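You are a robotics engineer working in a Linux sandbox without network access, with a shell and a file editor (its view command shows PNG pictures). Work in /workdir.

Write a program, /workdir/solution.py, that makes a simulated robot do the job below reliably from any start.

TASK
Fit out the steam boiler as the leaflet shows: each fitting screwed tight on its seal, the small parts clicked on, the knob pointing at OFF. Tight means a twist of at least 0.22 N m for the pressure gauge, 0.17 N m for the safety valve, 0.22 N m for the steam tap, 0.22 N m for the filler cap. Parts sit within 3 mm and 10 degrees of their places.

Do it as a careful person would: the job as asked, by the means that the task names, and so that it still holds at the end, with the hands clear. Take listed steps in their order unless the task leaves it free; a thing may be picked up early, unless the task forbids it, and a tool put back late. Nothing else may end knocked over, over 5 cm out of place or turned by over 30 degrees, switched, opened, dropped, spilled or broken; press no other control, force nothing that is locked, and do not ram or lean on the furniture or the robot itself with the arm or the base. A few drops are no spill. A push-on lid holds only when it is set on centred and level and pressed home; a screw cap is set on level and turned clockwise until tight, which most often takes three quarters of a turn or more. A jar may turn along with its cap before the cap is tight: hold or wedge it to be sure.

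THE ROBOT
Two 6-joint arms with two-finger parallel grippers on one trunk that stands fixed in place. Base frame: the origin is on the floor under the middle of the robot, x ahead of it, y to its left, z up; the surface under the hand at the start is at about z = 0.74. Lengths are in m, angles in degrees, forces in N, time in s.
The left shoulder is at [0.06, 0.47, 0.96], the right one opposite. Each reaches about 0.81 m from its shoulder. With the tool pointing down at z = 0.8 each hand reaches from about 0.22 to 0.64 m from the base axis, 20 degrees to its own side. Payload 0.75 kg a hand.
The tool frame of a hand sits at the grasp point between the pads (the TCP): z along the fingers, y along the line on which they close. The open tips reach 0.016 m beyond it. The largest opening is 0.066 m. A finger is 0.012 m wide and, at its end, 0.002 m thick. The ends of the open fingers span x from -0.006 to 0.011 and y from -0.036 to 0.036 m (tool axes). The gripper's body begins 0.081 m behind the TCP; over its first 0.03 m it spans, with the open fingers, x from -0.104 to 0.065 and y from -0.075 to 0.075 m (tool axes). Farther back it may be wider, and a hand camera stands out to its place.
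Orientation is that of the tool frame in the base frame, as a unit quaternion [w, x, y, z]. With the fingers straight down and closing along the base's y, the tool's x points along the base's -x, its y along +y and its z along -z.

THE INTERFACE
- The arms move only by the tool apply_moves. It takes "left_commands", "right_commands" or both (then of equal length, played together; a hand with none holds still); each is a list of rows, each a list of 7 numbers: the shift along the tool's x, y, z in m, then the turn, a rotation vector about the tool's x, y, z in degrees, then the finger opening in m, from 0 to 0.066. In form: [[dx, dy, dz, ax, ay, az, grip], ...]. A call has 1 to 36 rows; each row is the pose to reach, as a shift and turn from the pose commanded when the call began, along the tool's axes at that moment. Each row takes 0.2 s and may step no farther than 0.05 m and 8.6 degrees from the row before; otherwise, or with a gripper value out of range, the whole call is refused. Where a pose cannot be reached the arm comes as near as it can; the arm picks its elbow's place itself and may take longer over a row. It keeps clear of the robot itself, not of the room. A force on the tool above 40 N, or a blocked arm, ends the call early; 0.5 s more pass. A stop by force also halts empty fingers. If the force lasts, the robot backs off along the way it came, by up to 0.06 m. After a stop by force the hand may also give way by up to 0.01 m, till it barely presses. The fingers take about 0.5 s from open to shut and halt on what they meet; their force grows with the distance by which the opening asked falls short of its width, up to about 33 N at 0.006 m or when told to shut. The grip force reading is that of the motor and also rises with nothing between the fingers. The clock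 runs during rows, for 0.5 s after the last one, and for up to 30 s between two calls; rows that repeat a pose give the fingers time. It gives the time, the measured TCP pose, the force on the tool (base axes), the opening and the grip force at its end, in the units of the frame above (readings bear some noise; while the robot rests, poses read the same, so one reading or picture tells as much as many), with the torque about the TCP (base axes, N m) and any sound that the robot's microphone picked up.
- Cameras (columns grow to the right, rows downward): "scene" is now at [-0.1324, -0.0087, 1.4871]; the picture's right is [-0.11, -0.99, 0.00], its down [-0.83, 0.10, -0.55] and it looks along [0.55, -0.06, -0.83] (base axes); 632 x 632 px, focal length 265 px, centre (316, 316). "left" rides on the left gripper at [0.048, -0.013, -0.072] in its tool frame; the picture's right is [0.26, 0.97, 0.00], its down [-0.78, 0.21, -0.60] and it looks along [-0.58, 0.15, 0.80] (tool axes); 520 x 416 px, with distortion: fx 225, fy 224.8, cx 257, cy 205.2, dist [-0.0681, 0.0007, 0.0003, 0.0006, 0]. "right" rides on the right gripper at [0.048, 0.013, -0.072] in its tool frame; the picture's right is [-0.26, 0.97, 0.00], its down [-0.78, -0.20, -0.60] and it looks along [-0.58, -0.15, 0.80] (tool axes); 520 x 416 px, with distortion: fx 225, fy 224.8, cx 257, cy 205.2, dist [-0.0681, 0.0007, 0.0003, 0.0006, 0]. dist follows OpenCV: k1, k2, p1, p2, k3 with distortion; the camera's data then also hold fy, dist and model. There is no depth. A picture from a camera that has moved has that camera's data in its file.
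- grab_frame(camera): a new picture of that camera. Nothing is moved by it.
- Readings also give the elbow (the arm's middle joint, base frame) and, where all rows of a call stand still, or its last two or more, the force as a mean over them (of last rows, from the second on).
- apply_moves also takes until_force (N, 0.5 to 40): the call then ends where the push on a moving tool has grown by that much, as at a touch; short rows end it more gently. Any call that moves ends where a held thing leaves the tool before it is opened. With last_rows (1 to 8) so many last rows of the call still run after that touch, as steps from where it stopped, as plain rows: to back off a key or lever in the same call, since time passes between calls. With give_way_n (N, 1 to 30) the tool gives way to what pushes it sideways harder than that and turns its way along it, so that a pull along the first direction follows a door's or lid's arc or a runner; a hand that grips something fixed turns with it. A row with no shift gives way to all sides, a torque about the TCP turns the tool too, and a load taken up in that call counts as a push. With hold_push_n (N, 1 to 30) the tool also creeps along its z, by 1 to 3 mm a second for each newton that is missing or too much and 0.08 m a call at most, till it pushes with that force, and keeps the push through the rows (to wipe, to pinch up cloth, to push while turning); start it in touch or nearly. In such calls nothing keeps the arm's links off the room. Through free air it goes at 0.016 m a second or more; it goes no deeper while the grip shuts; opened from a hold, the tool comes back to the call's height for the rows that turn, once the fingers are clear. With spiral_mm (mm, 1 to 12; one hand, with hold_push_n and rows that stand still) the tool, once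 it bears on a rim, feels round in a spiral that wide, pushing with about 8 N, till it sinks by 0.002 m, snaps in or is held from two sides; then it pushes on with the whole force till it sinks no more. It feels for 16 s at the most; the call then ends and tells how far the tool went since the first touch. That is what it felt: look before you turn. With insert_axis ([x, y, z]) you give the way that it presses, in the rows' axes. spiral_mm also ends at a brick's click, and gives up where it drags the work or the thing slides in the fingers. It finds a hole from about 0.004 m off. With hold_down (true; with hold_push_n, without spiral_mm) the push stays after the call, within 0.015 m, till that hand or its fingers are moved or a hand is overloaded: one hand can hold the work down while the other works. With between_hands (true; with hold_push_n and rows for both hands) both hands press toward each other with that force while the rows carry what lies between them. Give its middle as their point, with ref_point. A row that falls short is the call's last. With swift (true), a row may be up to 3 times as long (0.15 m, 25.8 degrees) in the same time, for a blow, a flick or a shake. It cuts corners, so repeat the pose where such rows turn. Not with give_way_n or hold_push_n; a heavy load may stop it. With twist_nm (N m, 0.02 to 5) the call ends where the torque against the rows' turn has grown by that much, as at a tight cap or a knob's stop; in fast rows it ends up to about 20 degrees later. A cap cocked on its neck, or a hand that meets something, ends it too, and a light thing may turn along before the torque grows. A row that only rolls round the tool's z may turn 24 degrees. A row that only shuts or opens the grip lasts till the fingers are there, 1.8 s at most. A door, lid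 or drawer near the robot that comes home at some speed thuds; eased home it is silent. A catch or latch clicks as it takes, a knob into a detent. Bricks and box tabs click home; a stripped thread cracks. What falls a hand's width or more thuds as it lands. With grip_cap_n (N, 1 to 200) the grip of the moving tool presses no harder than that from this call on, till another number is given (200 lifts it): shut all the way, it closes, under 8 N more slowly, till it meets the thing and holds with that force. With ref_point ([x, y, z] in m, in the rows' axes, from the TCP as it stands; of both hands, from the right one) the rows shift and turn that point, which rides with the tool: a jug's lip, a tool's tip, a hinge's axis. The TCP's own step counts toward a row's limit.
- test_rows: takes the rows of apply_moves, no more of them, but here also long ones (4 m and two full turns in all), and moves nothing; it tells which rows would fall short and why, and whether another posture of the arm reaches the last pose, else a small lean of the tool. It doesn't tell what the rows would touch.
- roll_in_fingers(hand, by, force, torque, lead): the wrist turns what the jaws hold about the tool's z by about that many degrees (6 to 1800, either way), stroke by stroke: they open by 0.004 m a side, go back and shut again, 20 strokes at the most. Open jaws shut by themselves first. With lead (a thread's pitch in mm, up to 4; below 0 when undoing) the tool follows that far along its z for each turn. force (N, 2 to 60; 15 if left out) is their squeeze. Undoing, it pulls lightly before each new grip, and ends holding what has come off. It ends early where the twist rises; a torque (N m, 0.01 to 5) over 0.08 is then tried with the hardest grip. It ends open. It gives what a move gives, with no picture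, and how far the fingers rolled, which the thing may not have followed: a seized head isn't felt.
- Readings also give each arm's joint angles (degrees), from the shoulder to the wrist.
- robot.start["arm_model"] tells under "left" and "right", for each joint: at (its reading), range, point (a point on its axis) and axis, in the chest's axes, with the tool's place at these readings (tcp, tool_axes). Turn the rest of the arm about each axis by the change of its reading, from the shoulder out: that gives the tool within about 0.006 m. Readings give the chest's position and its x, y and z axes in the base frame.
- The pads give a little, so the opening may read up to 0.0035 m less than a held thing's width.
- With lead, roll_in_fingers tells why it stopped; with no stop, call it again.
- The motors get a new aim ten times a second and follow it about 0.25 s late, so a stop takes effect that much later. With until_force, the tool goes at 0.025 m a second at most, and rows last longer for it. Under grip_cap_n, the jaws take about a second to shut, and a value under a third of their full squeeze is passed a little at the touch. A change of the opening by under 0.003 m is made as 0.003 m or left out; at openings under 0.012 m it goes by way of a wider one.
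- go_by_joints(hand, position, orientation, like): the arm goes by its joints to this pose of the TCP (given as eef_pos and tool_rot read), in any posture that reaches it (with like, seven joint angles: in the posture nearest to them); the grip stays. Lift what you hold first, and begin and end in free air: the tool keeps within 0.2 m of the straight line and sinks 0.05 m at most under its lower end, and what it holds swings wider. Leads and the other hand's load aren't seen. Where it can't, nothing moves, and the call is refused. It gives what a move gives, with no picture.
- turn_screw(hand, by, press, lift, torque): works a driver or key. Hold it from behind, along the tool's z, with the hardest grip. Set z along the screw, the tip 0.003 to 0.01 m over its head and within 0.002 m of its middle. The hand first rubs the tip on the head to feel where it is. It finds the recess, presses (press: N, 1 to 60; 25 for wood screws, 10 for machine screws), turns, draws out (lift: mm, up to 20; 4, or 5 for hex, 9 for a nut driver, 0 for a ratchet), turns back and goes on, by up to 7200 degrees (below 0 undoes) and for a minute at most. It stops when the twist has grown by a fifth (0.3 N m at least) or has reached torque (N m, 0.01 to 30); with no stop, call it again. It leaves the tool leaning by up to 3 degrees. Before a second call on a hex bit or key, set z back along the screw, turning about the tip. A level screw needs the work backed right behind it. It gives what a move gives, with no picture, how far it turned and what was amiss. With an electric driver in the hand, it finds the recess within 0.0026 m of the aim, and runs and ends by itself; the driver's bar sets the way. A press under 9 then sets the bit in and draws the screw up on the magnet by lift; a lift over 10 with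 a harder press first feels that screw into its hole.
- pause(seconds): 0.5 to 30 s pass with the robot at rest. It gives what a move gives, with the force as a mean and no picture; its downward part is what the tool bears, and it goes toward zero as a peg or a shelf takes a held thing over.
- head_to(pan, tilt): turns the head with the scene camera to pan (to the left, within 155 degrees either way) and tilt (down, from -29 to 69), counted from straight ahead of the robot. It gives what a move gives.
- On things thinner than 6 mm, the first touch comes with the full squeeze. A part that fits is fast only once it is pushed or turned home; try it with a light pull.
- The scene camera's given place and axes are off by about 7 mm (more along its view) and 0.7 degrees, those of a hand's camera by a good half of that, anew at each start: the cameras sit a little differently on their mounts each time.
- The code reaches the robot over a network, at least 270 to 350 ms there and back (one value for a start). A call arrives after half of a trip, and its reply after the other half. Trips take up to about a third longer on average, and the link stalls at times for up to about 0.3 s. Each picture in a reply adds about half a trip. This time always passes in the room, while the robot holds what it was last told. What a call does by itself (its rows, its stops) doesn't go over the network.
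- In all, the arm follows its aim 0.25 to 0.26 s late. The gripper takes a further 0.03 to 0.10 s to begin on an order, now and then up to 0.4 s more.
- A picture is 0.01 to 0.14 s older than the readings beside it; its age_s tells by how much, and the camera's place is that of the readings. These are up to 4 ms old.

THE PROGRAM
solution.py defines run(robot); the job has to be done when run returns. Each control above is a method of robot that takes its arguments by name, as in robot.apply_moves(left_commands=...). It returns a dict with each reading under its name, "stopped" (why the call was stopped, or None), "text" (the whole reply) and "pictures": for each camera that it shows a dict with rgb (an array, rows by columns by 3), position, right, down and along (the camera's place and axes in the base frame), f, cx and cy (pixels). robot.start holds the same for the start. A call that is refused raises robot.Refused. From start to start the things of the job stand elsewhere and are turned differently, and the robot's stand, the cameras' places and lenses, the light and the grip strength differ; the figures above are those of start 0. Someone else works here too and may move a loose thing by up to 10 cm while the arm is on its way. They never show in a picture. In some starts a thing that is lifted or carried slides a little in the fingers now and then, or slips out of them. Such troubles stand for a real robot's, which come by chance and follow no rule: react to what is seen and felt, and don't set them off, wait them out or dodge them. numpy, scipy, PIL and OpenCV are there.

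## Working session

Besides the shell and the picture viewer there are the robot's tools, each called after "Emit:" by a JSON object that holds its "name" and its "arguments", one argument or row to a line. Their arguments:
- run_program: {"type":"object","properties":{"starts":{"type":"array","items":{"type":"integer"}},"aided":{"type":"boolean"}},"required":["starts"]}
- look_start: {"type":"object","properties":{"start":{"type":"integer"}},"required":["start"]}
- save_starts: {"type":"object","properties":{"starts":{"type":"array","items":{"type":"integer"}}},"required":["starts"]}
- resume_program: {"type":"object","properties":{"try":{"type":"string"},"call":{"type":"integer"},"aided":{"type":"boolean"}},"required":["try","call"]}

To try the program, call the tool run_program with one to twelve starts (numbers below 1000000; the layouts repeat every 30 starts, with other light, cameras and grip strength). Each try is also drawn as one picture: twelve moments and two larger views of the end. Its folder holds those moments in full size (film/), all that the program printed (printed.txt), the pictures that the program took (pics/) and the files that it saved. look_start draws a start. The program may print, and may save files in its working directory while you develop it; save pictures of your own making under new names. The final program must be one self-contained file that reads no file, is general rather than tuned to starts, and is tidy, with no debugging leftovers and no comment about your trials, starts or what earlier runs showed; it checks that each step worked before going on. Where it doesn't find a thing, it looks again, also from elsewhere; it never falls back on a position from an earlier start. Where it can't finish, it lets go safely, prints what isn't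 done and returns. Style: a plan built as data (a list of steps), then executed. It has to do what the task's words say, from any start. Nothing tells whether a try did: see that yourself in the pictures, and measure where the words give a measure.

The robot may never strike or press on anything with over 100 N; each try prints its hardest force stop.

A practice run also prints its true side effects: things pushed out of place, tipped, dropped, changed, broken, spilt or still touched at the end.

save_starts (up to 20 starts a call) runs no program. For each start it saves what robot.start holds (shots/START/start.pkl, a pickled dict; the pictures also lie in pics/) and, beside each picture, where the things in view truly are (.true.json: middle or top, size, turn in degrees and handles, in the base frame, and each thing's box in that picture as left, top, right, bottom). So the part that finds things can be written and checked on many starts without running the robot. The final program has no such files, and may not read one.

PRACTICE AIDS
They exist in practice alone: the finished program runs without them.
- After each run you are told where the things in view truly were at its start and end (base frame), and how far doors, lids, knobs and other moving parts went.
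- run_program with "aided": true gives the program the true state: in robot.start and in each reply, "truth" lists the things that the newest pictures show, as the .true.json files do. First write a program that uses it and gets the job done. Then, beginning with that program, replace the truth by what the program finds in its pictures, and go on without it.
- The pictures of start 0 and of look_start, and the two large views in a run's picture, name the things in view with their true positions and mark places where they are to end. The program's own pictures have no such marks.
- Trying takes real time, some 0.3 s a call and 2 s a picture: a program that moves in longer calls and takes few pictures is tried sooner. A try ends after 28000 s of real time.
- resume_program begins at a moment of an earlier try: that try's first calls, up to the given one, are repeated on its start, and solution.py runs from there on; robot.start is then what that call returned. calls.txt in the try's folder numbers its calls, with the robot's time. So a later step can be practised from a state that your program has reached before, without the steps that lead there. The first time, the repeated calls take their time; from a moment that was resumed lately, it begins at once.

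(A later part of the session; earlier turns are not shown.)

View /tmp/m.png

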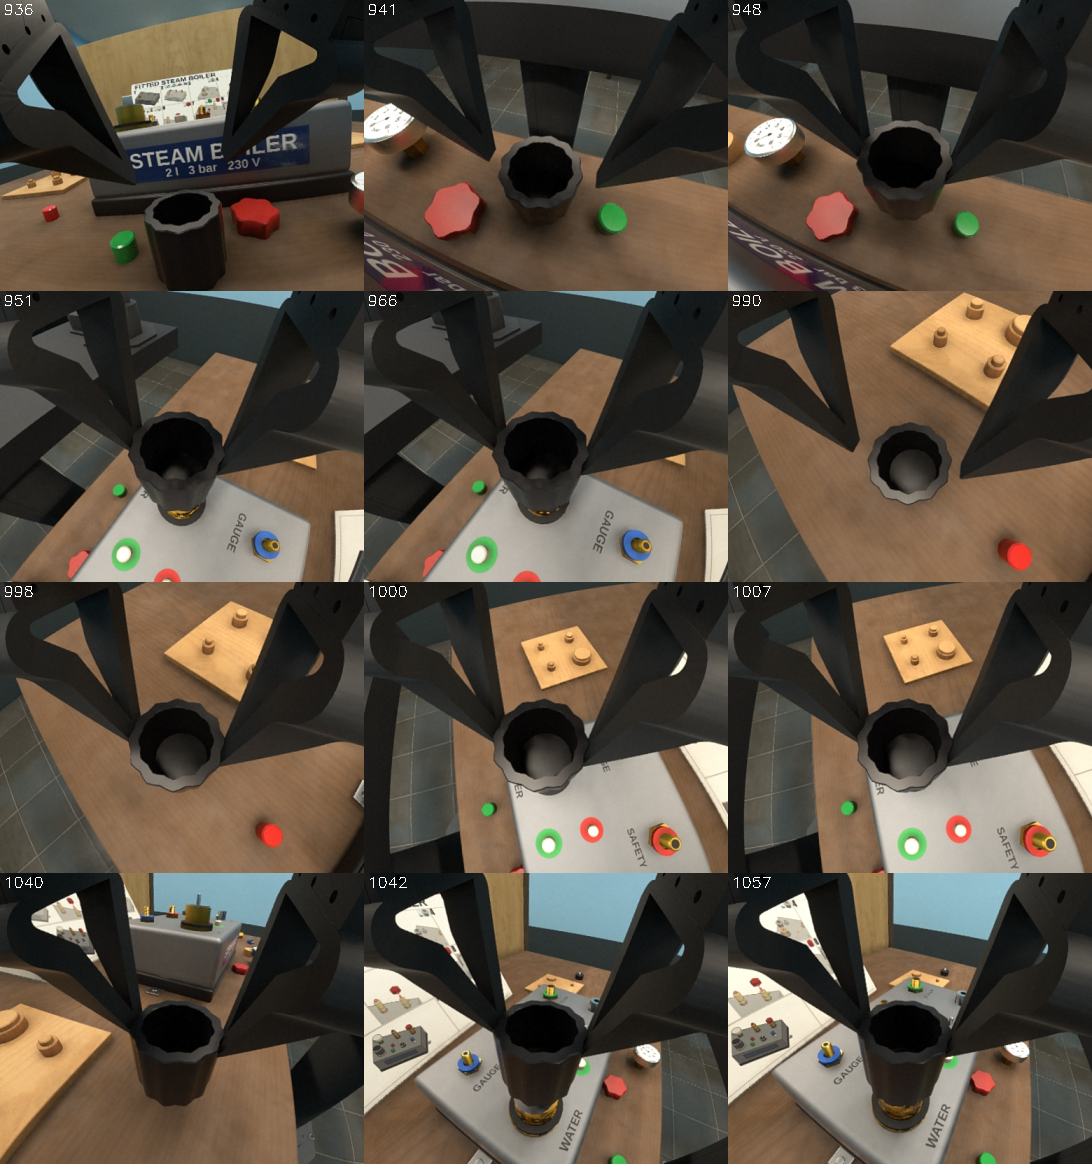

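```bash
cd /workdir; cat src/k_mates.py; sed -n 1,75p src/h_moves.py
```

```text
# ---------------------------------------------------------------------------- fitting things on the boiler

THREAD_TURN = 1080
MOST_TWIST = 0.3
NIP = 8
TRIES = 10


class Fitter(Handler):
    """The ways in which a part goes on: each takes up the work wherever it stands."""

    def is_on(self, thing, step):
        T = inverse(self.boiler @ on_boiler(step.site, 0)) @ thing.T
        highest = max((step.entry + step.rest) / 2, step.rest + 4) * MM
        return not thing.jammed and norm(T[:2, 3]) < 3 * MM and T[2, 3] < highest and tilt_of(T) < 24 + 8 * thing.is_ring

    def check_seated(self, thing, step, within):
        if abs(thing.T[2, 3] - self.boiler[2, 3] - step.seat * MM) > within or not self.is_on(thing, step):
            thing.jammed = thing.misses % 4 == 3
            raise Trouble(f'the {thing.name} is not down on its seat')

    def fetch(self, thing, step):
        """Gets a part into a hand; returns that arm and the pose, in the boiler's frame, that it is to rest in."""
        thing.jammed, thing.turned = False, 0
        goals = self.by_spin(thing, self.boiler @ on_boiler(step.site, step.rest), step.spins, self.bulks([thing]))
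        arm, rest = self.bring(thing, goals)
        thing.credit = thing.credit or 0.1
        facing = (rest @ arm.grasp.tool @ arm.in_hand)[:3, 0]  # it may have turned in the fingers
        return arm, inverse(self.boiler) @ max((T for T, _ in goals), key=lambda T: T[:3, 0] @ facing)

    def lay_ready(self, thing, step):
        """Moves a part into the open if it lies behind the boiler, or would be hard to take once the parts before
        it are on."""
        before = {self.things[other.part]: self.boiler @ on_boiler(other.site, other.seat)
                  for other in FITTING[:[other.part for other in FITTING].index(step.part)]}
        bulks = self.bulks([thing, *before]) + [bulk.moved(T) for other, T in before.items() for bulk in other.bulks]
        x, y, _ = apply(inverse(self.boiler), thing.centre)
        if x > 0.09 and abs(y) < 0.15 or self.taking_costs(thing, thing.T, bulks).min() > TAKEABLE - 1:
            self.move_aside(thing)

    def insert(self, thing, step):
        """Brings a part and slides it on till it rests, feeling round where it does not go on at once; returns
        the arm and the tool pose at which the part would be home."""
        (arm, rest), depth = self.fetch(thing, step), (step.entry - step.rest) * MM
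        for _ in range(3):
            target, end = self.line_up(arm, step.site, rest, step.entry * MM), arm.in_hand[:3, 3]
            left = arm.sink(target, end, patience=2)
            if left > depth / 2:
                target = arm.rub(target, end)
                left = arm.sink(target, end, patience=2)
            if left < depth / 2:
                return arm, pose(UP * (step.seat - step.rest) * MM - arm.error(target, end)[:3] * [1, 1, 0]) @ target
            arm.relax()
            self.rise(arm, 0.025)
        raise Trouble(f'the {thing.name} does not go on')

    def press(self, thing, step, width, across=0 * UP, aside=0 * UP, **forces):
        """Presses a part home with the fingertips that far apart (mm); returns the arm and the height left."""
        hold, seat = Hold(thing.height / MM, width, 0, leans=(0, 60)), self.boiler @ on_boiler(step.site, step.seat)
        bulks = [bulk for bulk in self.bulks([thing]) if norm(bulk.T[:2, 3] - seat[:2, 3]) > 0.002]
        grasp = self.best_grasp(hold, seat, bulks, across)
        arm, clear = grasp.arm, (step.rest - step.seat + 4) * MM
        self.hover(arm, above(seat @ grasp.tool, clear - 0.015), hold.width)
        for height, within in ((0.01, 3 * MM), (0, 0.8 * MM)):
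            target = self.boiler_seen(self.look(arm), step.site) @ inverse(self.boiler) @ pose(aside) @ seat @ grasp.tool
            arm.home_in(above(target, clear + height), grasp.point, within)
        left = arm.push(target, grasp.point, **forces)
        self.set_grip(arm, hold.opening(0.005))
        self.rise(arm, pace=0.15)
        self.set_grip(arm, WIDE)
        thing.T = unspun(above(seat, max(left, 0)), thing.T)
        return arm, left

    def slip_over(self, thing, step):
        """Slips a ring over the tip of its stud, and lets go only when it is seen to be in line. One that is held at
        a side is hooked on by its other side first."""
        arm, rest = self.fetch(thing, step)
        grip = apply(arm.grasp.tool, arm.grasp.point) * [1, 1, 0]
        dip, pull = min(12, 0.14 / thing.radius), 0.7 * MM * unit(grip)
        rest = rest @ nudge(pose(pull), np.r_[0, 0, 0, dip * np.cross(unit(grip), UP)], grip)
        target = self.line_up(arm, step.site, rest @ pose(-2 * pull), step.entry * MM)
        if not arm.cradling:
            arm.sink(above(target, 1.5 * MM), arm.in_hand[:3, 3], patience=2)
            target = pose((self.boiler @ rest)[:3, :3] @ pull * 2) @ target
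        for again in range(4):
            left = arm.sink(above(target, -2.5 * MM if arm.cradling else -MM), arm.in_hand[:3, 3], patience=2)
            view = self.look(arm)
            self.check_hand(arm, view)
            error = gap(self.boiler_seen(view, step.site) @ rest, arm.tool @ arm.in_hand)
            if norm(error[:2]) < (1.1 + 0.4 * again) * MM and norm(error[3:5]) < 21 and (again or left < 1.5 * MM):
                self.let_go(arm)
                return self.inspect(arm, thing, step.site)
            target = pose(error[:3]) @ arm.tool
            arm.home_in(above(target, -error[2]), arm.in_hand[:3, 3], 0.3 * MM)
        raise Trouble(f'the {thing.name} does not come into line')

    def lay_seal(self, thing, step):
        """Lays a seal on its stud and presses it down, on its high and its low side if it is tilted or binds."""
        radius, hinge = thing.radius / MM, 0 * UP
        if not self.is_on(thing, step):
            self.slip_over(thing, step)
        for _ in range(5):
            if not self.is_on(thing, step):
                raise Trouble(f'the {thing.name} is not on its stud')
            slope = thing.T[:3, 2] * [1, 1, 0]
            hinge = unit(np.cross(UP, slope)) if norm(slope) > 0.17 else hinge
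            arm, left = self.press(thing, step, 2 * radius - 8.2, hinge, slope * thing.height, hardest=21, enough=12)
            self.inspect(arm, thing, step.site)
            hinge = arm.tool[:3, 1]
            if left < 2 * MM:
                return self.check_seated(thing, step, 3.5 * MM)
        thing.jammed = True
        raise Trouble(f'the {thing.name} does not go down')

    def set_on(self, thing, step):
        if not self.is_on(thing, step):
            arm, _ = self.insert(thing, step)
            self.let_go(arm)
            self.inspect(arm, thing, step.site)
        if not self.is_on(thing, step):
            raise Trouble(f'the {thing.name} does not stand on its site')

    def drop_in(self, thing, step):
        self.set_on(thing, step)
        self.check_seated(thing, step, 5 * MM)

    def click_on(self, thing, step):
        """Pushes a part on while it is held, and if that brings no click, harder from above."""
        arm = self.arms['left']
        clicks, seat = arm.clicks, self.boiler @ on_boiler(step.site, step.seat)
        try:
            if not thing.clicked and not self.is_on(thing, step):
                arm, target = self.insert(thing, step)
                if arm.clicks == clicks:
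                    arm.push(target, arm.in_hand[:3, 3], hardest=18)
                self.let_go(arm)
            for _ in range(3):
                if thing.clicked or arm.clicks > clicks:
                    thing.T = unspun(seat, thing.T)
                    return
                arm, left = self.press(thing, step, 0, hardest=33)
                if left < -3 * MM:
                    raise Trouble(f'the {thing.name} is not on its site')
        finally:
            thing.clicked |= arm.clicks > clicks
        thing.jammed = not thing.clicked
        raise Trouble(f'the {thing.name} does not click')

    def best_stroke(self, thing, hold, longest=300):
        """The grasp from which the longest easy turn can be made, and that turn. Grasps like those that have
        slipped count as less easy."""
        q = np.array([[arm.joints_for(thing.T @ hold.tools)] for arm in self.arms.values()])
        costs = self.grasp_costs([hold], thing.T, self.bulks([thing])) + ramp(q[..., 2], STRETCHED + 7, STRETCHED - 3)
        for side, _, lean, _ in thing.slips:
            costs[side, :, max(lean - 1, 0):lean + 2] += 0.5
        worst, options = np.where(hold.fits, costs, np.inf), []
        costs[np.abs(q - np.roll(q, -1, -2)).max(-1) > 90] = np.inf  # a joint would pass its end on the way here
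        for steps in range(1, longest // 15 + 1):
            worst = np.maximum(worst, np.roll(costs, steps, -1))
            options.append((worst.min() + 8 / steps, steps, worst.argmin()))
        cost, steps, index = min(options)
        if np.isinf(cost):
            raise Trouble(f'there is no room to turn the {thing.name}')
        return self.grasp_at([hold], np.unravel_index(index, costs.shape)), 15 * steps

    def look_over(self, thing, site):
        """Takes a camera over a part that can be turned; returns the part's pose from its site."""
        grasp, stroke = self.best_stroke(thing, thing.holds[0], 60)
        self.hover(grasp.arm, thing.T @ rot('z', -stroke / 2) @ grasp.tool, WIDE)
        return self.inspect(grasp.arm, thing, site)

    def surround(self, grasp, T, site):
        """Brings open fingers down round a part at pose T; returns how its arm's camera would correct T."""
        arm = grasp.arm
        self.hover(arm, T @ grasp.tool, grasp.hold.opening(0.005))
        for height, across in ((0.012, 3 * MM), (0, 1.2 * MM)):
            seen = self.boiler_seen(self.look(arm), site) @ inverse(self.boiler)
            arm.home_in(above(seen @ T @ grasp.tool, height), grasp.point, across)
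        return seen

    def swing(self, grasp, T, start, end, lead=0.0, **options):
        """Turns the hand clockwise round the axis of pose T; returns the angle that it got to."""
        arm, angles = grasp.arm, np.linspace(start, end, int(abs(end - start) / 2) + 2)
        path = arm.joints_for(T @ shift(z=-lead * (angles - start) / 360) @ rot('z', -angles) @ grasp.tool)
        return end if arm.follow(path[1:], **options) else angles[np.abs(path - arm.q).sum(1).argmin()]

    def clamp(self, thing, grasp):
        """Grips a part for turning, no harder than lets it slip before a thread can come to harm."""
        self.shut(grasp.arm, thing, grasp.hold, (1.1 + 0.1 * thing.misses) / grasp.hold.width)

    def unclamp(self, grasp):
        if not grasp.arm.in_step:
            grasp.arm.relax()
        self.set_grip(grasp.arm, grasp.hold.opening(0.004))

    def wrench(self, thing, grasp, T, stroke, pace, lead=0.0):
        """Grips a part, turns it and lets it go; returns the angle turned, and whether the twist stopped the hand."""
        self.clamp(thing, grasp)
        angle = self.swing(grasp, T, 0, stroke, lead, pace=pace, twist_nm=MOST_TWIST)
        stop = grasp.arm.stop
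        self.unclamp(grasp)
        if 'left the tool' in stop:
            thing.slips.append(grasp.index)
            raise Trouble(f'the fingers slipped off the {thing.name}')
        return angle, 'torque' in stop

    def twists(self, grasp, T, stroke):
        """Makes a stroke in short turns, and yields the twist read after each; it is infinite if it stops the hand."""
        for angle in range(0, stroke, NIP):
            self.swing(grasp, T, angle, angle + NIP, pace=0.25, twist_nm=MOST_TWIST)
            yield np.inf if 'torque' in grasp.arm.stop else grasp.arm.twist(T)

    def run_down(self, thing, step):
        """Turns a part stroke by stroke till its thread is used up."""
        def place():
            height = step.seat + (step.rest - step.seat) * max(0, 1 - thing.turned / THREAD_TURN)
            return unspun(self.boiler @ on_boiler(step.site, height), thing.T)

        thing.T, lead = place(), (step.rest - step.seat) * MM * 360 / THREAD_TURN
        grasp, stroke = self.best_stroke(thing, thing.holds[0])
        arm, seen = grasp.arm, self.surround(grasp, thing.T, step.site)
        for _ in range(THREAD_TURN // stroke + 5):
            angle, stopped = self.wrench(thing, grasp, seen @ thing.T, stroke, 0.6, lead)
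            thing.turned += angle
            thing.T = place()
            if thing.turned > THREAD_TURN * (0.95 if stopped else 0.999):
                break
            if arm.in_step:
                self.swing(grasp, seen @ thing.T, angle, 0, pace=0.9)
            if not arm.in_step or norm(arm.error(seen @ thing.T @ grasp.tool, grasp.point)[:3]) > 4 * MM:
                self.rise(arm)
                seen = self.surround(grasp, thing.T, step.site)
        self.rise(arm)

    def pull_tight(self, thing, step):
        """Whether a slow stroke, with the fingers on the part's flats if it has any, meets the twist asked for,
        over what the same stroke reads in the air."""
        T = thing.T = unspun(self.boiler @ on_boiler(step.site, step.seat), thing.T)
        grasp, stroke = self.best_stroke(thing, thing.spanner or thing.holds[0], 45)
        self.hover(grasp.arm, T @ grasp.tool, WIDE)
        idle = np.clip(list(self.twists(grasp, above(T, HOVER), stroke)), 0.05, 0.5)
        T = self.surround(grasp, T, step.site) @ T
        self.clamp(thing, grasp)
        tight = any(twist - friction > 1.25 * step.twist for twist, friction in zip(self.twists(grasp, T, stroke), idle))
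        self.unclamp(grasp)
        self.rise(grasp.arm, 0.06)
        return tight

    def screw_on(self, thing, step):
        self.set_on(thing, step)
        for _ in range(3):
            if thing.turned < 0.95 * THREAD_TURN:
                self.run_down(thing, step)
            proud = ramp(self.look_over(thing, step.site)[2, 3] / MM, step.seat, step.rest)
            if proud < 0.65 and self.pull_tight(thing, step):
                return
            thing.turned = THREAD_TURN * min(1 - proud, 0.7)
        thing.jammed = proud > 0.65
        raise Trouble(f'the {thing.name} does not come tight')

    def click_and_point(self, thing, step):
        """Clicks a knob on, and turns it till its mark points along the boiler's x."""
        self.click_on(thing, step)
        for _ in range(6):
            off = heading(self.look_over(thing, step.site)[:3, 0])
            if abs(off) < 4:
                return
            thing.T = unspun(self.boiler @ on_boiler(step.site, step.seat), thing.T)
            grasp, stroke = self.best_stroke(thing, thing.holds[0], int(abs(off)) + 15)
            T = thing.T @ rot('z', -stroke * (off < 0))
            self.wrench(thing, grasp, self.surround(grasp, T, step.site) @ T, np.clip(off, -stroke, stroke), 0.2)
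            self.rise(grasp.arm)
        raise Trouble(f'the {thing.name} does not point at OFF')

    def recover(self, thing):
        """Clears the hands, and finds a part again, and any other that was being handled."""
        places, other = self.clear_hands(), self.last_taken
        if other not in (None, thing) and not other.fitted:
            with suppress(Hopeless):
                self.find(other, places)
        self.last_taken = None
        if not thing.clicked and thing.turned < 180:
            self.find(thing, places)

    def carry_out(self, step):
        """Does a step; after a trouble it clears the hands, finds the part again and goes on from there."""
        thing = self.things[step.part]
        heights = np.linspace(step.seat, step.entry, int((step.entry - step.seat) / 5) + 2)
        thing.haunts, thing.habit = [self.boiler @ on_boiler(step.site, height) for height in heights], 0.03
        if thing.is_ring:
            inner = norm(thing.shape.corners[:, :2], axis=1).min()
            for tilt in rot('y', np.array([20, 55])):  # hanging from the tip
                hang = shift(inner * (1 - tilt[0, 0]) - 0.75 * MM, 0, -0.85 * inner * tilt[0, 2]) @ tilt
                thing.haunts += list(self.boiler @ on_boiler(step.site, step.entry) @ rot('z', AZIMUTHS[::3]) @ hang)
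        for thing.misses in range(TRIES):
            try:
                if thing.misses or thing.T is None:
                    self.recover(thing)
                step.action(self, thing, step)
                thing.fitted = step.action is not Fitter.lay_ready
                return True
            except (Trouble, np.linalg.LinAlgError) as trouble:
                print(f'{step.part}, try {thing.misses + 1}: {trouble}')
                thing.trying, thing.failed = [], thing.failed + thing.trying
                if isinstance(trouble, Hopeless):
                    break
                if isinstance(trouble, Crowded):
                    with suppress(Trouble):
                        self.make_room(BETWEEN_ARMS, [thing])
        return False

    def withdraw(self):
        """Sets down what is held and takes both hands clear."""
        self.clear_hands()
        for side, arm in self.arms.items():
            self.travel(arm, self.rest_posture(side), None)


# ---------------------------------------------------------------------------- getting about and looking round

TABLE_CLUTTER = slab((230, 900), (-700, 700), (740, 815))
BOILER_CLUTTER = slab((-90, 100), (-148, 148), (0, 45))
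SURVEY_POINTS = GRID[::7, ::7].reshape(-1, 2)


class Mover(World):
    """Moves one arm at a time, while the other waits aside."""

    def rest_posture(self, side):
        return solve(side, from_above(side, [0.30, 0.42 * SIGN[side], 1.06]))

    def go(self, arm, q, bulks=None):
        """Takes an arm to these joint angles by a free way."""
        for other in self.arms.values():
            if other is not arm and np.abs(other.q - self.rest_posture(other.side))[:3].max() > 12:
                self.travel(other, self.rest_posture(other.side), bulks)
        self.travel(arm, q, bulks)

    def travel(self, arm, q, bulks):
        """Goes by a free way, and slowly wherever that comes close to something."""
        bulks = self.bulks() if bulks is None else bulks
        arm.check_aim()
        if not arm.in_step:
            arm.jump(arm.q)
        for margin in (0.028, 0.015, 0.006):
            path = route(arm, arm.q, q, self.balls(arm), bulks, margin)
            if path is not None:
                break
        else:
            raise Trouble(f'no free way for the {arm.side} arm')
        room = clearance(arm.tool_at(path), self.balls(arm), bulks)
        leaving = np.cumprod(room > np.maximum.accumulate(room) - 2 * MM)
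        room = minimum_filter1d(np.maximum(room, leaving * max(margin, 0.015)), 7)[1:]
        arm.insist(arm.glide(path[1:], np.interp(room, (0.008, 0.026), (0.15, 0.5 if arm.cradling else 0.9))))

    def sweep(self, arm, points, worth, views, distance, most, bulks):
        """Takes pictures of those points that the views so far show least, while that pays."""
        arm.grip = WIDE if arm.held is None else arm.grip
        for _ in range(most if worth.any() else 0):
            wanted = worth * 0.3 ** self.coverage(views, points, distance)
            gain, q = self.vantage(arm, points, wanted, distance, bulks)
            if gain < 0.02 * worth.sum():
                return
            self.go(arm, q, bulks)
            views.append(self.look(arm))
            self.calibrate_on_boiler(views[-1])

    def field(self, side):
        """Points just over the table and the boiler, and how far each is this arm's to look at."""
        points = np.c_[SURVEY_POINTS, self.floor(SURVEY_POINTS) + 0.015]
        open_ = (norm(points - SHOULDER[side], axis=1) < 0.8) & (LEAFLET_BULK.moved(self.leaflet).distance(points) > 0.02)
        return points, open_ * ramp(points[:, 1] * SIGN[side], -0.08, 0.02) * ramp(np.abs(points[:, 1]), 0.7, 0.55)

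    def survey(self):
        """Calibrates both arms on the boiler and finds what lies on the table."""
        self.adopt(np.zeros(len(DOUBT)), DOUBT)
        views = [self.look(arm) for arm in self.arms.values()]
        for view in views:
            self.calibrate_mount(view)
        for side, arm in self.arms.items():
            arm.jump(self.rest_posture(side))
        for pan in (0, 25, -25, 0):
            if self.find_fixtures(self.robot.grab_frame(camera='scene')['pictures']['scene']):
                break
            self.robot.head_to(pan=pan, tilt=50)
        else:
            raise Trouble('the boiler is not in sight')
        for view in views:
            self.calibrate_on_boiler(view, searching=True)
        for side, arm in self.arms.items():
            own = [view for view in views if view.side == side and view.shows_boiler]
```

```bash
cd /workdir; cat src/f_things.py
```

```text
# ---------------------------------------------------------------------------- the things of the job
# Sizes are in mm. A part's frame lies at its lower end, z along its axis; the boiler's on its top face.

BOILER_HEIGHT = 0.100
BOILER_TINT = 1.1  # red over blue
STUDS = {'GAUGE': (100, 13.6, 4.8, 2.2), 'SAFETY': (0, 15.15, 6.45, 3.75), 'STEAM': (-100, 16.85, 8.2, 5.4)}
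SITES = {'WATER': (-36, 100), 'OUTLET': (-36, -105), 'red post': (-10, 30), 'green post': (-56, 30),
         'knob pin': (-39, -35), **{name: (56, stud[0]) for name, stud in STUDS.items()}}


def boiler_marks():
    solids = []
    for y, hexagon, radius, bore in STUDS.values():
        solids += [drum(BRASS, hexagon, 0, 4.6, at=(56, y), sides=6), drum(BRASS, radius, 4.6, 22.8, 0.65, at=(56, y)),
                   drum(HOLE, bore, 22.8, 22.85, at=(56, y), sides=14)]
    for site, colour, disc, radius in (('red post', RED, 11.9, 4.7), ('green post', GREEN, 13.4, 6.3)):
        solids += [drum(colour, disc, 0, 0.3, at=SITES[site]), drum(WHITE, radius, 0.3, 8.6, 0.65, at=SITES[site])]
    water, outlet = {'at': SITES['WATER'], 'sides': 32}, {'at': SITES['OUTLET']}
    return solids + [drum(BRASS, 25.9, 0, 4.6, **water), drum(BRASS, 19.25, 4.6, 30.8, 0.65, **water),
                     drum(BLACK, 14.15, 30.8, 30.85, **water), drum(STEEL, 2.85, 0, 11.8, 0.65, at=SITES['knob pin']),
                     drum(STEEL, 10.9, 0, 20, **outlet), drum(HOLE, 5.05, 20, 20.05, **outlet)]


BOILER_BOX = loft(GREY, ((-88, 98), (-145.6, 145.6), -86), ((-88, 98), (-145.6, 145.6), -3.4),
                  ((-84.6, 94.6), (-142.2, 142.2), 0))
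BOILER_CASE = Shape(BOILER_BOX)
BOILER_DECK = Shape(block(DECK, (-84, 94), (-142, 142), (0, 0.02)))
BOILER_MARKS = Shape(*boiler_marks())
BOILER = Shape(BOILER_BOX, *BOILER_MARKS.solids)
BOILER_FOOT = Shape(block(BLACK, (-91, 101), (-149, 149), (-100, -74)), block(GREY, (-7, 17), (-172, 172), (-100, -94)))
BOILER_BULKS = [slab((-88, 98), (-146, 146), (-100, 0)), slab((-91, 101), (-149, 149), (-100, -74)),
                slab((-7, 17), (-172, 172), (-100, -93)),
                post(26, 0, 4.6, SITES['WATER']), post(19.3, 0, 31, SITES['WATER']), post(11, 0, 20, SITES['OUTLET']),
                post(4.7, 0, 8.6, SITES['red post']), post(6.3, 0, 8.6, SITES['green post']),
                post(2.9, 0, 12, SITES['knob pin'])]
for y_, hexagon_, radius_, _ in STUDS.values():
    BOILER_BULKS += [post(hexagon_, 0, 4.6, (56, y_)), post(radius_, 0, 23, (56, y_))]

LEAFLET = Shape(block(WHITE, (0, 3), (-210, 210), (0, 306)).moved(rot('y', 30)))
LEAFLET_FOOT = Shape(block(GREY, (4, 193), (-210, 210), (0, 3)))
LEAFLET_BULK = slab((-4, 40), (-220, 220), (0, 315)).moved(rot('y', 30))
TABLE_TOP = slab((-212, 400), (-650, 650), (-200, 100))
BOILER_TOP = slab((-85, 95), (-142, 142), (-100, 200))
OFF_TABLE = Shape(block(GREY, (-3000, -212), (-3000, 3000), (-110, -100)),
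                  *(block(GREY, (-212, 3000), (650 * s, 3000 * s), (-110, -100)) for s in (1, -1)))
ROOM_BULKS = [slab((-300, 190), (-900, 900), (700, 850))] + [post(100, 740, 1020, (60, y)) for y in (-470, 470)]

FINGER = [Shape(loft(BLACK, ((-26.4, 23.35), (7.13 * s, 32.9 * s), -55), ((-0.65, 9.17), (0, 1.93 * s), 16)))
          for s in (1, -1)]
KNUCKLE = [Shape(drum(BLACK, 13, 7.5 * s, 31 * s, sides=16, frame=shift(0.0166, 0, -0.0511) @ rot('x', -90)),
                 block(BLACK, (-25, 28), (7.5 * s, 32 * s), (-85, -55))) for s in (1, -1)]


AZIMUTHS = np.arange(0, 360, 15)
LEANS = np.arange(-142.5, 143, 7.5)
HALF_TIP = 4.9


class Hold:
    """A way to put the fingertips on a thing: how low on its axis they come (how high, from its lower end), how
    wide it is between them, how far past the axis they reach, by how much their line may be off the thing's y,
    and how far beside the axis they meet. With no depth, their lowest corners stand on the thing. A loose hold
    shuts only to that width. One that is rolled onto a ring's faces sets it down on its far edge, to fall flat."""

    def __init__(self, low, width, depth=5.5, skew=90, aside=0, roll=0, leans=(0, 135), loose=False, high=99):
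        self.width, self.loose, self.aside, self.roll = width * MM, loose, aside, roll
        sine, cosine = np.sin(np.radians(LEANS)), np.cos(np.radians(LEANS))
        dip = depth * np.abs(cosine) + HALF_TIP * np.abs(sine) * (depth > 0)
        self.points = TIP + np.c_[HALF_TIP * np.sign(LEANS) * (depth == 0), 0 * sine, 0 * sine - depth] * MM
        heights = np.where(np.abs(LEANS) > 90, np.minimum(low + dip, high - dip), low + dip)
        self.tools = shift(z=heights[:, None] * MM) @ rot('z', AZIMUTHS) @ shift(y=aside * MM) \
            @ (rot('x', -roll) @ rot('y', 180 - LEANS) @ shift(*-self.points.T))[:, None]
        self.fits = (np.abs(LEANS) == np.clip(np.abs(LEANS), *leans))[:, None] & (np.abs(wrap(AZIMUTHS, 180)) <= skew)
        self.any_spin, self.widest = skew == 90, 0.015 if roll else 2 * (abs(aside) - 1.5) * MM if aside else WIDE
        edge = shift(y=-aside * MM)
        drop = edge @ rot('x', roll / 2) @ inverse(edge) if roll else shift(z=max(0, 1 - low) * MM)
        self.drops = rot('z', AZIMUTHS) @ drop @ rot('z', -AZIMUTHS)

    def opening(self, play):
        return min(self.widest, self.width + 2 * play)


class Thing:
    """Something on the table: how it looks, the room it takes, and how a hand may take it."""

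    def __init__(self, name, colour, solids, bulks, tilts=(0,), period=0, holds=(), squeeze=30, spanner=None):
        self.name, self.colour, self.shape, self.bulks, self.holds = name, colour, Shape(*solids), bulks, holds
        self.tilts = tilts            # of its axis, in the poses in which it can rest; the usual one first
        self.habit = 0.1              # how much better a fit has to be to make an unusual tilt believed
        self.credit = 0.0             # what is added to the merit of a fit on its site
        self.period = period          # its look repeats after this turn about its axis; 0 if it is round
        self.squeeze = squeeze        # N, with which it is carried
        self.spanner = spanner        # the hold with which it is pulled tight, if its first one would slip
        self.whole = self.shape       # what it looks like with all that it carries at the start
        self.middle = self.patch(colour)
        self.clues = {colour: None}   # colours that give it away, each with the part to look for if not the whole
        if colour == PALE:            # a dial may face away, and then its foot shows
            self.clues[BRASS] = Shape(*(solid for solid in solids if solid.material != PALE))
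        self.radius, _, self.height = self.shape.corners.max(0)
        self.is_ring = name in PEG_SEATS
        self.haunts, self.expected = [], []  # the poses in which it is looked for first: on its site, and where it was
        self.T, self.fitted, self.jammed, self.clicked = None, False, False, False
        self.balked = False                # whether fingertips have found too little room to shove it
        self.misses, self.turned = 0, 0
        self.trying, self.failed = [], []  # the grasp in use, and those with which something went wrong
        self.slips = []                    # the grasps that lost their hold while they turned it
        self.tried_at = []                 # where it has not come up since it was last held or shoved
        if not self.is_ring:
            for hold in holds:
                gaps = clearance(shift(z=2) @ hold.tools, hand_balls(hold.opening(0.002)),
                                 [bulk.moved(shift(z=2)) for bulk in bulks])
                hold.fits &= gaps.reshape(hold.fits.shape) > 0

    def patch(self, colour):
        """The point on its axis round which it has this colour."""
        return UP * self.shape.skin[0][self.shape.skin[2] == colour, 2].mean()

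    @property
    def centre(self):
        return apply(self.T, self.middle)

    def resting(self, tilt, x, y, floor):
        """Its pose when it rests at that tilt with its middle over x, y."""
        T = max(rot('y', tilt) @ rot('z', np.arange(0, 360, 30)) @ pose(-self.middle), key=self.lowest)
        return shift(x, y, floor - self.lowest(T)) @ T

    def surface(self, T):
        """Points on its outside at pose T, as balls of no size."""
        points = np.vstack([bulk.moved(T).surface() for bulk in self.bulks])
        return np.c_[points, np.zeros(len(points))]

    def lowest(self, T):
        return apply(T, self.shape.corners)[:, 2].min()


def seal(name, colour, inner, outer):
    """A small ring is cradled between the fingertips, a large one taken by its wall; one that leans, by its faces."""
    if inner < 8:
        holds = [Hold(low, 2 * outer - 2.1, depth, leans=(0, 55), loose=True) for low, depth in ((-4, 6), (0.2, 3))]
    else:
        holds = [Hold(1.4, 6.5, 3, aside=s * (outer - 3.5), leans=(0, 55)) for s in (1, -1)]
    holds += [Hold(0.5, 5, 1.5, aside=s * (outer - 3), roll=s * 72, leans=(0, 0)) for s in (1, -1)]
    return Thing(name, colour, washer(colour, inner, outer, 4), [post(outer, 0, 4)], holds=holds, squeeze=20)


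def lens(name, colour, radius):
    thing = Thing(name, colour, [drum(colour, radius - 0.2, 0, 17, 1.5)], [post(radius, 0, 17)], (0, 90, 180),
                  holds=[Hold(6, 2 * radius, high=15)])
    thing.credit = -0.15  # its site is marked by a disc that looks like it
    return thing


SEAL_PEGS = {'black seal': ((-35, -35), 18.2), 'green seal': ((35, -35), 7.7), 'blue seal': ((35, 40), 4.0),
             'red seal': ((-35, 40), 5.7)}
PEG_SEAT = 0.022
PEG_SEATS = {name: shift(x * MM, y * MM, PEG_SEAT) for name, ((x, y), _) in SEAL_PEGS.items()}
FITTING_PEGS = [((40, 38), 18), ((-39, 39), 7.5), ((-39, -45), 4.5), ((40, -45), 6)]
RAKES = ('safety valve', 'steam tap')  # their last hold is the one for raking
SPOUT = shift(z=0.03) @ rot('y', 90)


def laden(board, rings):
    return Shape(*board.shape.solids, *(solid.moved(PEG_SEATS[ring.name]) for ring in rings for solid in ring.shape.solids))


def make_things():
    """Everything that lies about, in the order in which it is best looked for."""
    board = block(WOOD, (-80, 80), (-80, 80), (0, 10))
    pegs = [solid for at, radius in SEAL_PEGS.values()
            for solid in (drum(WOOD, radius + 3.7, 10, 22, at=at), drum(WOOD, radius, 22, 27.6, at=at))]
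    lobes = [drum(RED, 6.4, 0, 16, at=rot('z', a)[:2, 0] * 13.6, sides=14) for a in range(0, 360, 60)]
    things = [
        Thing('seal board', WOOD, [board] + pegs, [slab((-80, 80), (-80, 80), (0, 10))]
              + [bulk for at, radius in SEAL_PEGS.values()
                 for bulk in (post(radius + 3.7, 10, 22, at), post(radius, 22, 27.6, at))], period=360),
        Thing('fitting board', WOOD, [board] + [drum(VAGUE, radius, 10, 20, at=at) for at, radius in FITTING_PEGS],
              [slab((-80, 80), (-80, 80), (0, 10))] + [post(radius, 10, 20, at) for at, radius in FITTING_PEGS],
              period=360),
        Thing('stopper stand', WOOD, [drum(WOOD, 22, 0, 20), drum(HOLE, 5, 20, 20.05)], [post(22, 0, 20)]),
        seal('black seal', BLACK, 19.8, 25.8), seal('green seal', GREEN, 9.05, 15.05),
        seal('red seal', RED, 7.25, 13.35), seal('blue seal', BLUE, 5.55, 11.75),
        Thing('filler cap', BLACK, [drum(BLACK, 25, 0, 46, 0.8, sides=32)], [post(25, 0, 46)], (0, 90, 180),
              holds=[Hold(30, 49.6, 7, high=34)]),
        Thing('pressure gauge', PALE,
              [drum(BRASS, 11.5, 0, 22, sides=6, phase=30), drum(BRASS, 6.5, 22, 27.5),
               drum(VAGUE, 24.75, 27.5, 45, 1.6, sides=32), drum(PALE, 22.4, 45, 45.05, sides=32)],
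              [post(11.5, 0, 27.5), post(24.8, 27.5, 45)], (0, 63, 90, 180), 60, [Hold(31, 49.5, high=43)]),
        Thing('strainer', STEEL,
              [drum(VAGUE, 12.5, 0, 22), drum(STEEL, 18, 22, 24, sides=32), block(VAGUE, (-7, 7), (-2.5, 2.5), (24, 38))],
              [post(12.5, 0, 22), post(18, 22, 24), slab((-7, 7), (-2.5, 2.5), (24, 38))], (0, 80), 180,
              [Hold(27.5, 5, 4.5, 0), Hold(6, 25, leans=(80, 135))]),
        Thing('red handwheel', RED, [drum(RED, 20, 0, 16, sides=6)] + lobes, [post(19, 0, 16)], (0, 90, 180), 60,
              [Hold(4, 38, high=14)]),
        Thing('safety valve', BRASS,
              [drum(BRASS, 13, 0, 18, sides=6, phase=30), drum(BRASS, 10.45, 18, 30.1),
               lathe(BRASS, [(12.5, 30.1), (12.5, 53.8), (6.3, 57)]), drum(RED, 3, 57, 62, sides=14),
               drum(RED, 6.55, 62, 66), drum(HOLE, 6.8, -0.05, 0)],
              [post(12.7, 0, 54), post(6.6, 54, 66)], (89, 0), 60,
              [Hold(40, 25), Hold(31, 25), Hold(1, 27, leans=(135, 150), high=11)], spanner=Hold(5, 27)),
        Thing('steam tap', BRASS,
              [drum(BRASS, 14.75, 0, 18, sides=6, phase=30), drum(BRASS, 12.15, 18, 45.9, 0.65),
               drum(STEEL, 2.8, 45.9, 57.5, 0.7, sides=14), drum(HOLE, 8.4, -0.05, 0),
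               lathe(BRASS, [(5.1, 10), (5.2, 20), (4, 25.8)], sides=14, frame=SPOUT)],
              [post(14.5, 0, 18), post(12.2, 18, 46), post(3, 46, 58), post(5.5, 0, 26).moved(SPOUT)], (95, 0), 360,
              [Hold(37.5, 24.3), Hold(1, 30, leans=(135, 150), high=11)], spanner=Hold(5, 30.5, skew=15)),
        Thing('heat knob', BLACK,
              [drum(BLACK, 16.4, 0, 20, 0.9), block(WHITE, (0.8, 15.1), (-2.15, 2.15), (20, 20.1))],
              [post(16.4, 0, 20)], (0, 90, 180), 360, [Hold(7, 32.8, high=17)]),
        Thing('blue stopper', BLUE, [lathe(STEEL, [(3.2, 0), (4.2, 1), (4.2, 16.2)]), drum(BLUE, 10, 16.2, 36, 0.7)],
              [post(4.2, 0, 16), post(10, 16, 36)], (91, 180), holds=[Hold(23, 20, high=33)]),
        lens('green lens', GREEN, 10), lens('red lens', RED, 8.5)]
    things = {thing.name: thing for thing in things}
    things['seal board'].whole = laden(things['seal board'], [things[name] for name in PEG_SEATS])
    return things
```

```bash
cd /workdir; sed -n 1,175p src/i_grasps.py
```

```text
# ---------------------------------------------------------------------------- choosing how to take a thing

HOVER = 0.04
DESCENT = list(shift(z=np.array([0, 0.015, HOVER])))
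REGRASP_COST = 2.0
TAKEABLE = 4.0
SHOVE, LOW_SHOVE = 0.035, 0.009
PRYING = 0.036
FAR = 0.715
SPOTS = np.insert(GRID[8::3, ::3].reshape(-1, 2), 2, TABLE + 0.01, axis=1)
BETWEEN_ARMS = np.array([0.3, 0, TABLE])
ATTITUDES = np.random.default_rng(0).uniform((0, -55, 0), (68, 55, 360), (2400, 3))
Grasp = namedtuple('Grasp', 'arm hold tool point index')
Pusher = namedtuple('Pusher', 'arm width end load')
Shove = namedtuple('Shove', 'cost pusher tool way', defaults=[None] * 3)


def awkwardness(arm, tools, width, bulks, moves=DESCENT):
    """The cost of each tool pose, with these moves from it; infinite where there is no reach or no room."""
    cost = (angle_between(tools[:, :3, 2], -UP) / 60) ** 2
    cost[cost > 1.4] = np.inf
    spare, room = np.full(len(tools), 99.0), np.full(len(tools), 1.0)
    q = arm.joints_for(tools)
    cost += ramp(q[:, 2], 70, 40) ** 2 + ramp(q[:, 4], 35, 15) ** 2
    for move in moves:
        open_ = np.isfinite(cost)
        spare[open_] = np.minimum(spare[open_], slack(arm.joints_for(move @ tools[open_])))
        cost[spare < 0] = np.inf
    for move in moves:
        open_ = np.isfinite(cost)
        if open_.any():
            room[open_] = np.minimum(room[open_], clearance(move @ tools[open_], hand_balls(width), bulks))
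        cost[room < 1.5 * MM] = np.inf
    return cost + ramp(spare, 16, 0) ** 2 + 2 * ramp(room, 9 * MM, 0) ** 2


def remoteness(point):
    return min(norm((point - shoulder)[:2]) for shoulder in SHOULDER.values())


def pusher(arm, rake=None, in_hand=None):
    """A hand's shut fingertips, or the top end of a part that it holds by the foot."""
    if rake is None:
        return Pusher(arm, 0, TIP - 4 * MM * UP, hand_balls(0)[:12])
    return Pusher(arm, rake.holds[-1].width, apply(in_hand, (rake.height - 3 * MM) * UP), rake.surface(in_hand)[24::2])


class Planner(Mover):
    """Chooses the arm, the grasp, and any shove or stop on the table by which a thing gets to its place."""

    def grasp_costs(self, holds, T, bulks, play=0.005, dropping=False):
        """The cost of each grasp on a thing at pose T, by arm, hold, lean and azimuth."""
        costs = np.full((2, len(holds), len(LEANS), len(AZIMUTHS)), np.inf, np.float32)
        for i, arm in enumerate(self.arms.values()):
            for j, hold in enumerate(holds):
                tools = (T @ hold.drops if dropping else T) @ hold.tools[hold.fits.any(1)]
                costs[i, j, hold.fits.any(1)] = awkwardness(arm, tools.reshape(-1, 4, 4), hold.opening(play),
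                                                            bulks).reshape(tools.shape[:2]) + 0.3 * j * (not hold.aside)
                costs[i, j] += 0.8 * hold.loose * ramp(np.abs(LEANS[:, None] + 15), 15, 35)  # the camera should face it
        return costs

    def grasp_at(self, holds, index):
        side, kind, lean, azimuth = index
        hold = holds[kind]
        return Grasp(self.arms[SIDES[side]], hold, hold.tools[lean, azimuth], hold.points[lean], tuple(index))

    def best_grasp(self, hold, T, bulks, across):
        """The easiest grasp without play; its fingers close square to a level direction, if one is given."""
        costs = self.grasp_costs([hold], T, bulks, 0) + 5 * ((T @ hold.tools)[..., :3, 1] @ across) ** 2
        if np.isinf(costs.min()):
            raise Trouble('there is no room for a hand')
        return self.grasp_at([hold], np.unravel_index(costs.argmin(), costs.shape))

    def by_spin(self, thing, T, spins, bulks, dropping=False):
        """The poses that T gives at these steps of spin, and what each grasp costs there."""
        costs = self.grasp_costs(thing.holds, T, bulks, 0.004, dropping)
        return [(T @ rot('z', AZIMUTHS[k]), np.roll(costs, -k, -1)) for k in spins]

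    def crowding(self, thing, bulks):
        """How hemmed in the thing would be at each of the table's spots; infinite where it would not fit."""
        inland = -TABLE_TOP.moved(self.boiler).distance(SPOTS) - 0.015
        room = np.min([inland] + [bulk.distance(SPOTS) for bulk in bulks], 0) - thing.shape.radius
        return np.where(room > 0.006, 0.08 * ramp(room, 0.05, 0), np.inf)

    def side_spots(self, thing, bulks):
        """A free place on the table in front of each arm."""
        crowding = self.crowding(thing, bulks)
        return [SPOTS[np.argmin(norm(SPOTS[:, :2] - (0.42, y), axis=1) / 3 + crowding), :2] for y in (0.33, -0.33)]

    def middle_spot(self, thing, bulks):
        """A free place on the table that both hands can get at."""
        def cost(option):
            T = thing.resting(thing.tilts[0], *option[1], TABLE)
            return 10 * option[0] + self.grasp_costs(thing.holds[:1], T, bulks).min((1, 2, 3)).max()

        far, options = np.max([norm(SPOTS - SHOULDER[side], axis=1) for side in SIDES], 0) + self.crowding(thing, bulks), []
        for _ in range(5):
            options.append((far.min(), SPOTS[far.argmin(), :2]))
            far[norm(SPOTS - SPOTS[far.argmin()], axis=1) < 0.035] = np.inf
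        return min(options, key=cost)[1]

    def parking(self, thing, tilts=None):
        return self.stops(thing, self.side_spots(thing, self.bulks()), self.bulks(), True, tilts)

    def stops(self, thing, spots, bulks, dropping, tilts=None):
        """The poses in which the thing could be set down at these spots, with the grasps' costs."""
        found = []
        for x, y in spots:
            for tilt in tilts or thing.tilts:
                T = thing.resting(tilt, 0, 0, TABLE)
                spins = [k for k, spin in enumerate(AZIMUTHS) if thing.lowest(T @ rot('z', spin)) > TABLE - 2 * MM]
                for yaw in [0] if tilt == 0 else range(0, 360 * (tilt < 160), 30):
                    found += self.by_spin(thing, shift(x, y) @ rot('z', yaw) @ T, spins, bulks, dropping)
        return found

    def taking_costs(self, thing, T, bulks):
        """The costs of the grasps that fit. A rising hand strays along its reach, so rings are best pinched across it;
        a tilted one is best taken at its top."""
        ground = self.floors(apply(T, thing.middle)[:2], thing.radius).min()
        T = above(T, np.clip(ground - thing.lowest(T), 0, 3 * MM))
        costs = np.where([hold.fits for hold in thing.holds], self.grasp_costs(thing.holds, T, bulks), np.inf)
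        for j, hold in enumerate(thing.holds):
            for i, side in enumerate(SIDES * hold.loose):
                costs[i, j] += ((T @ hold.tools)[..., :3, 1] @ unit(T[:3, 3] - SHOULDER[side])) ** 2 \
                    + 20 * ramp(tilt_of(T), 22, 40)
            if hold.aside:
                heights = apply(T @ rot('z', AZIMUTHS), (0, hold.aside * MM, 0))[:, 2]
                costs[:, j] += np.inf if on_peg(thing, T, 15) else 2.5 * ramp(heights.max() - heights, 0, 6 * MM)
        return costs

    def plan_transfer(self, thing, goals, bulks):
        """The first carry of the cheapest way to one of the goals: its cost, the grasp, the pose to set the
        thing at, and whether that is a goal."""
        taking = self.taking_costs(thing, thing.T, bulks)
        own = np.where([[hold.fits for hold in thing.holds]] * 2, 0, np.inf).astype(np.float32)
        for side, kind, lean, _ in thing.failed:
            own[side, kind, max(lean - 1, 0):lean + 2] += 1.2
        places, onward = goals, 2 * np.array([cost for _, cost in goals]) + own
        if (taking + onward).min() > REGRASP_COST + 1:
            spots = [self.middle_spot(thing, bulks), *self.side_spots(thing, bulks)]
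            stops = self.stops(thing, spots, bulks, False)
            places, retaking = goals + stops, np.array([cost for _, cost in stops]) + own
            setting = np.array([cost for _, cost in self.stops(thing, spots, bulks, True)]) + own \
                if thing.is_ring else retaking
            for _ in range(2):
                rest = (retaking + onward.min(0)).min((1, 2, 3, 4), keepdims=True)
                onward = np.vstack([onward[:len(goals)], setting + rest + REGRASP_COST])
        total = taking + onward
        place, *index = np.unravel_index(total.argmin(), total.shape)
        return total.min(), self.grasp_at(thing.holds, index), places[place][0], place < len(goals)

    def plan_pry(self, ring, under, bulks):
        """The arm, its fingertip, and the tool poses that take this tip that far under the ring's edge, up and across
        the peg, in a level frame whose y points to that edge."""
        frames, options = shift(*ring.T[:2, 3], TABLE + PEG_SEAT) @ rot('z', AZIMUTHS), []
        after = [min(self.taking_costs(ring, T, bulks).min(), 9) for T in frames @ leaning(ring)]
        path = shift(0, ring.radius - np.array([-4 * MM, under, under + 6 * MM, under + 0.014]),
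                     np.array([-4.5, -4.5, 6.5, 11]) * MM)
        for arm in self.arms.values():
            for s in (1, -1):
                tip = TIP + [0, s * PRYING / 2, 0]
                tools = path @ rot('x', 135) @ rot('z', 90 + 90 * s) @ pose(-tip)
                costs = np.maximum(*(awkwardness(arm, frames @ tools[i], PRYING, bulks) for i in (0, -1))) \
                    + after + frames[:, :3, 1] @ (10 * ring.T[:3, 2] - 2500 * norm(self.dragged) * self.dragged)
                options.append((costs.min(), arm, tip, tools, frames[costs.argmin()]))
        cost, *best = min(options, key=lambda option: option[0])
        if np.isinf(cost):
            raise Trouble(f'no hand can get under the {ring.name}')
        return best

    def escapes(self, thing, bulks):
        """The straight ways along which a thing could slide to where it can be taken: cost, direction and length.
        Those that lead close by something cost more, and so do those on which it would stay, or roll, at the edge of
```

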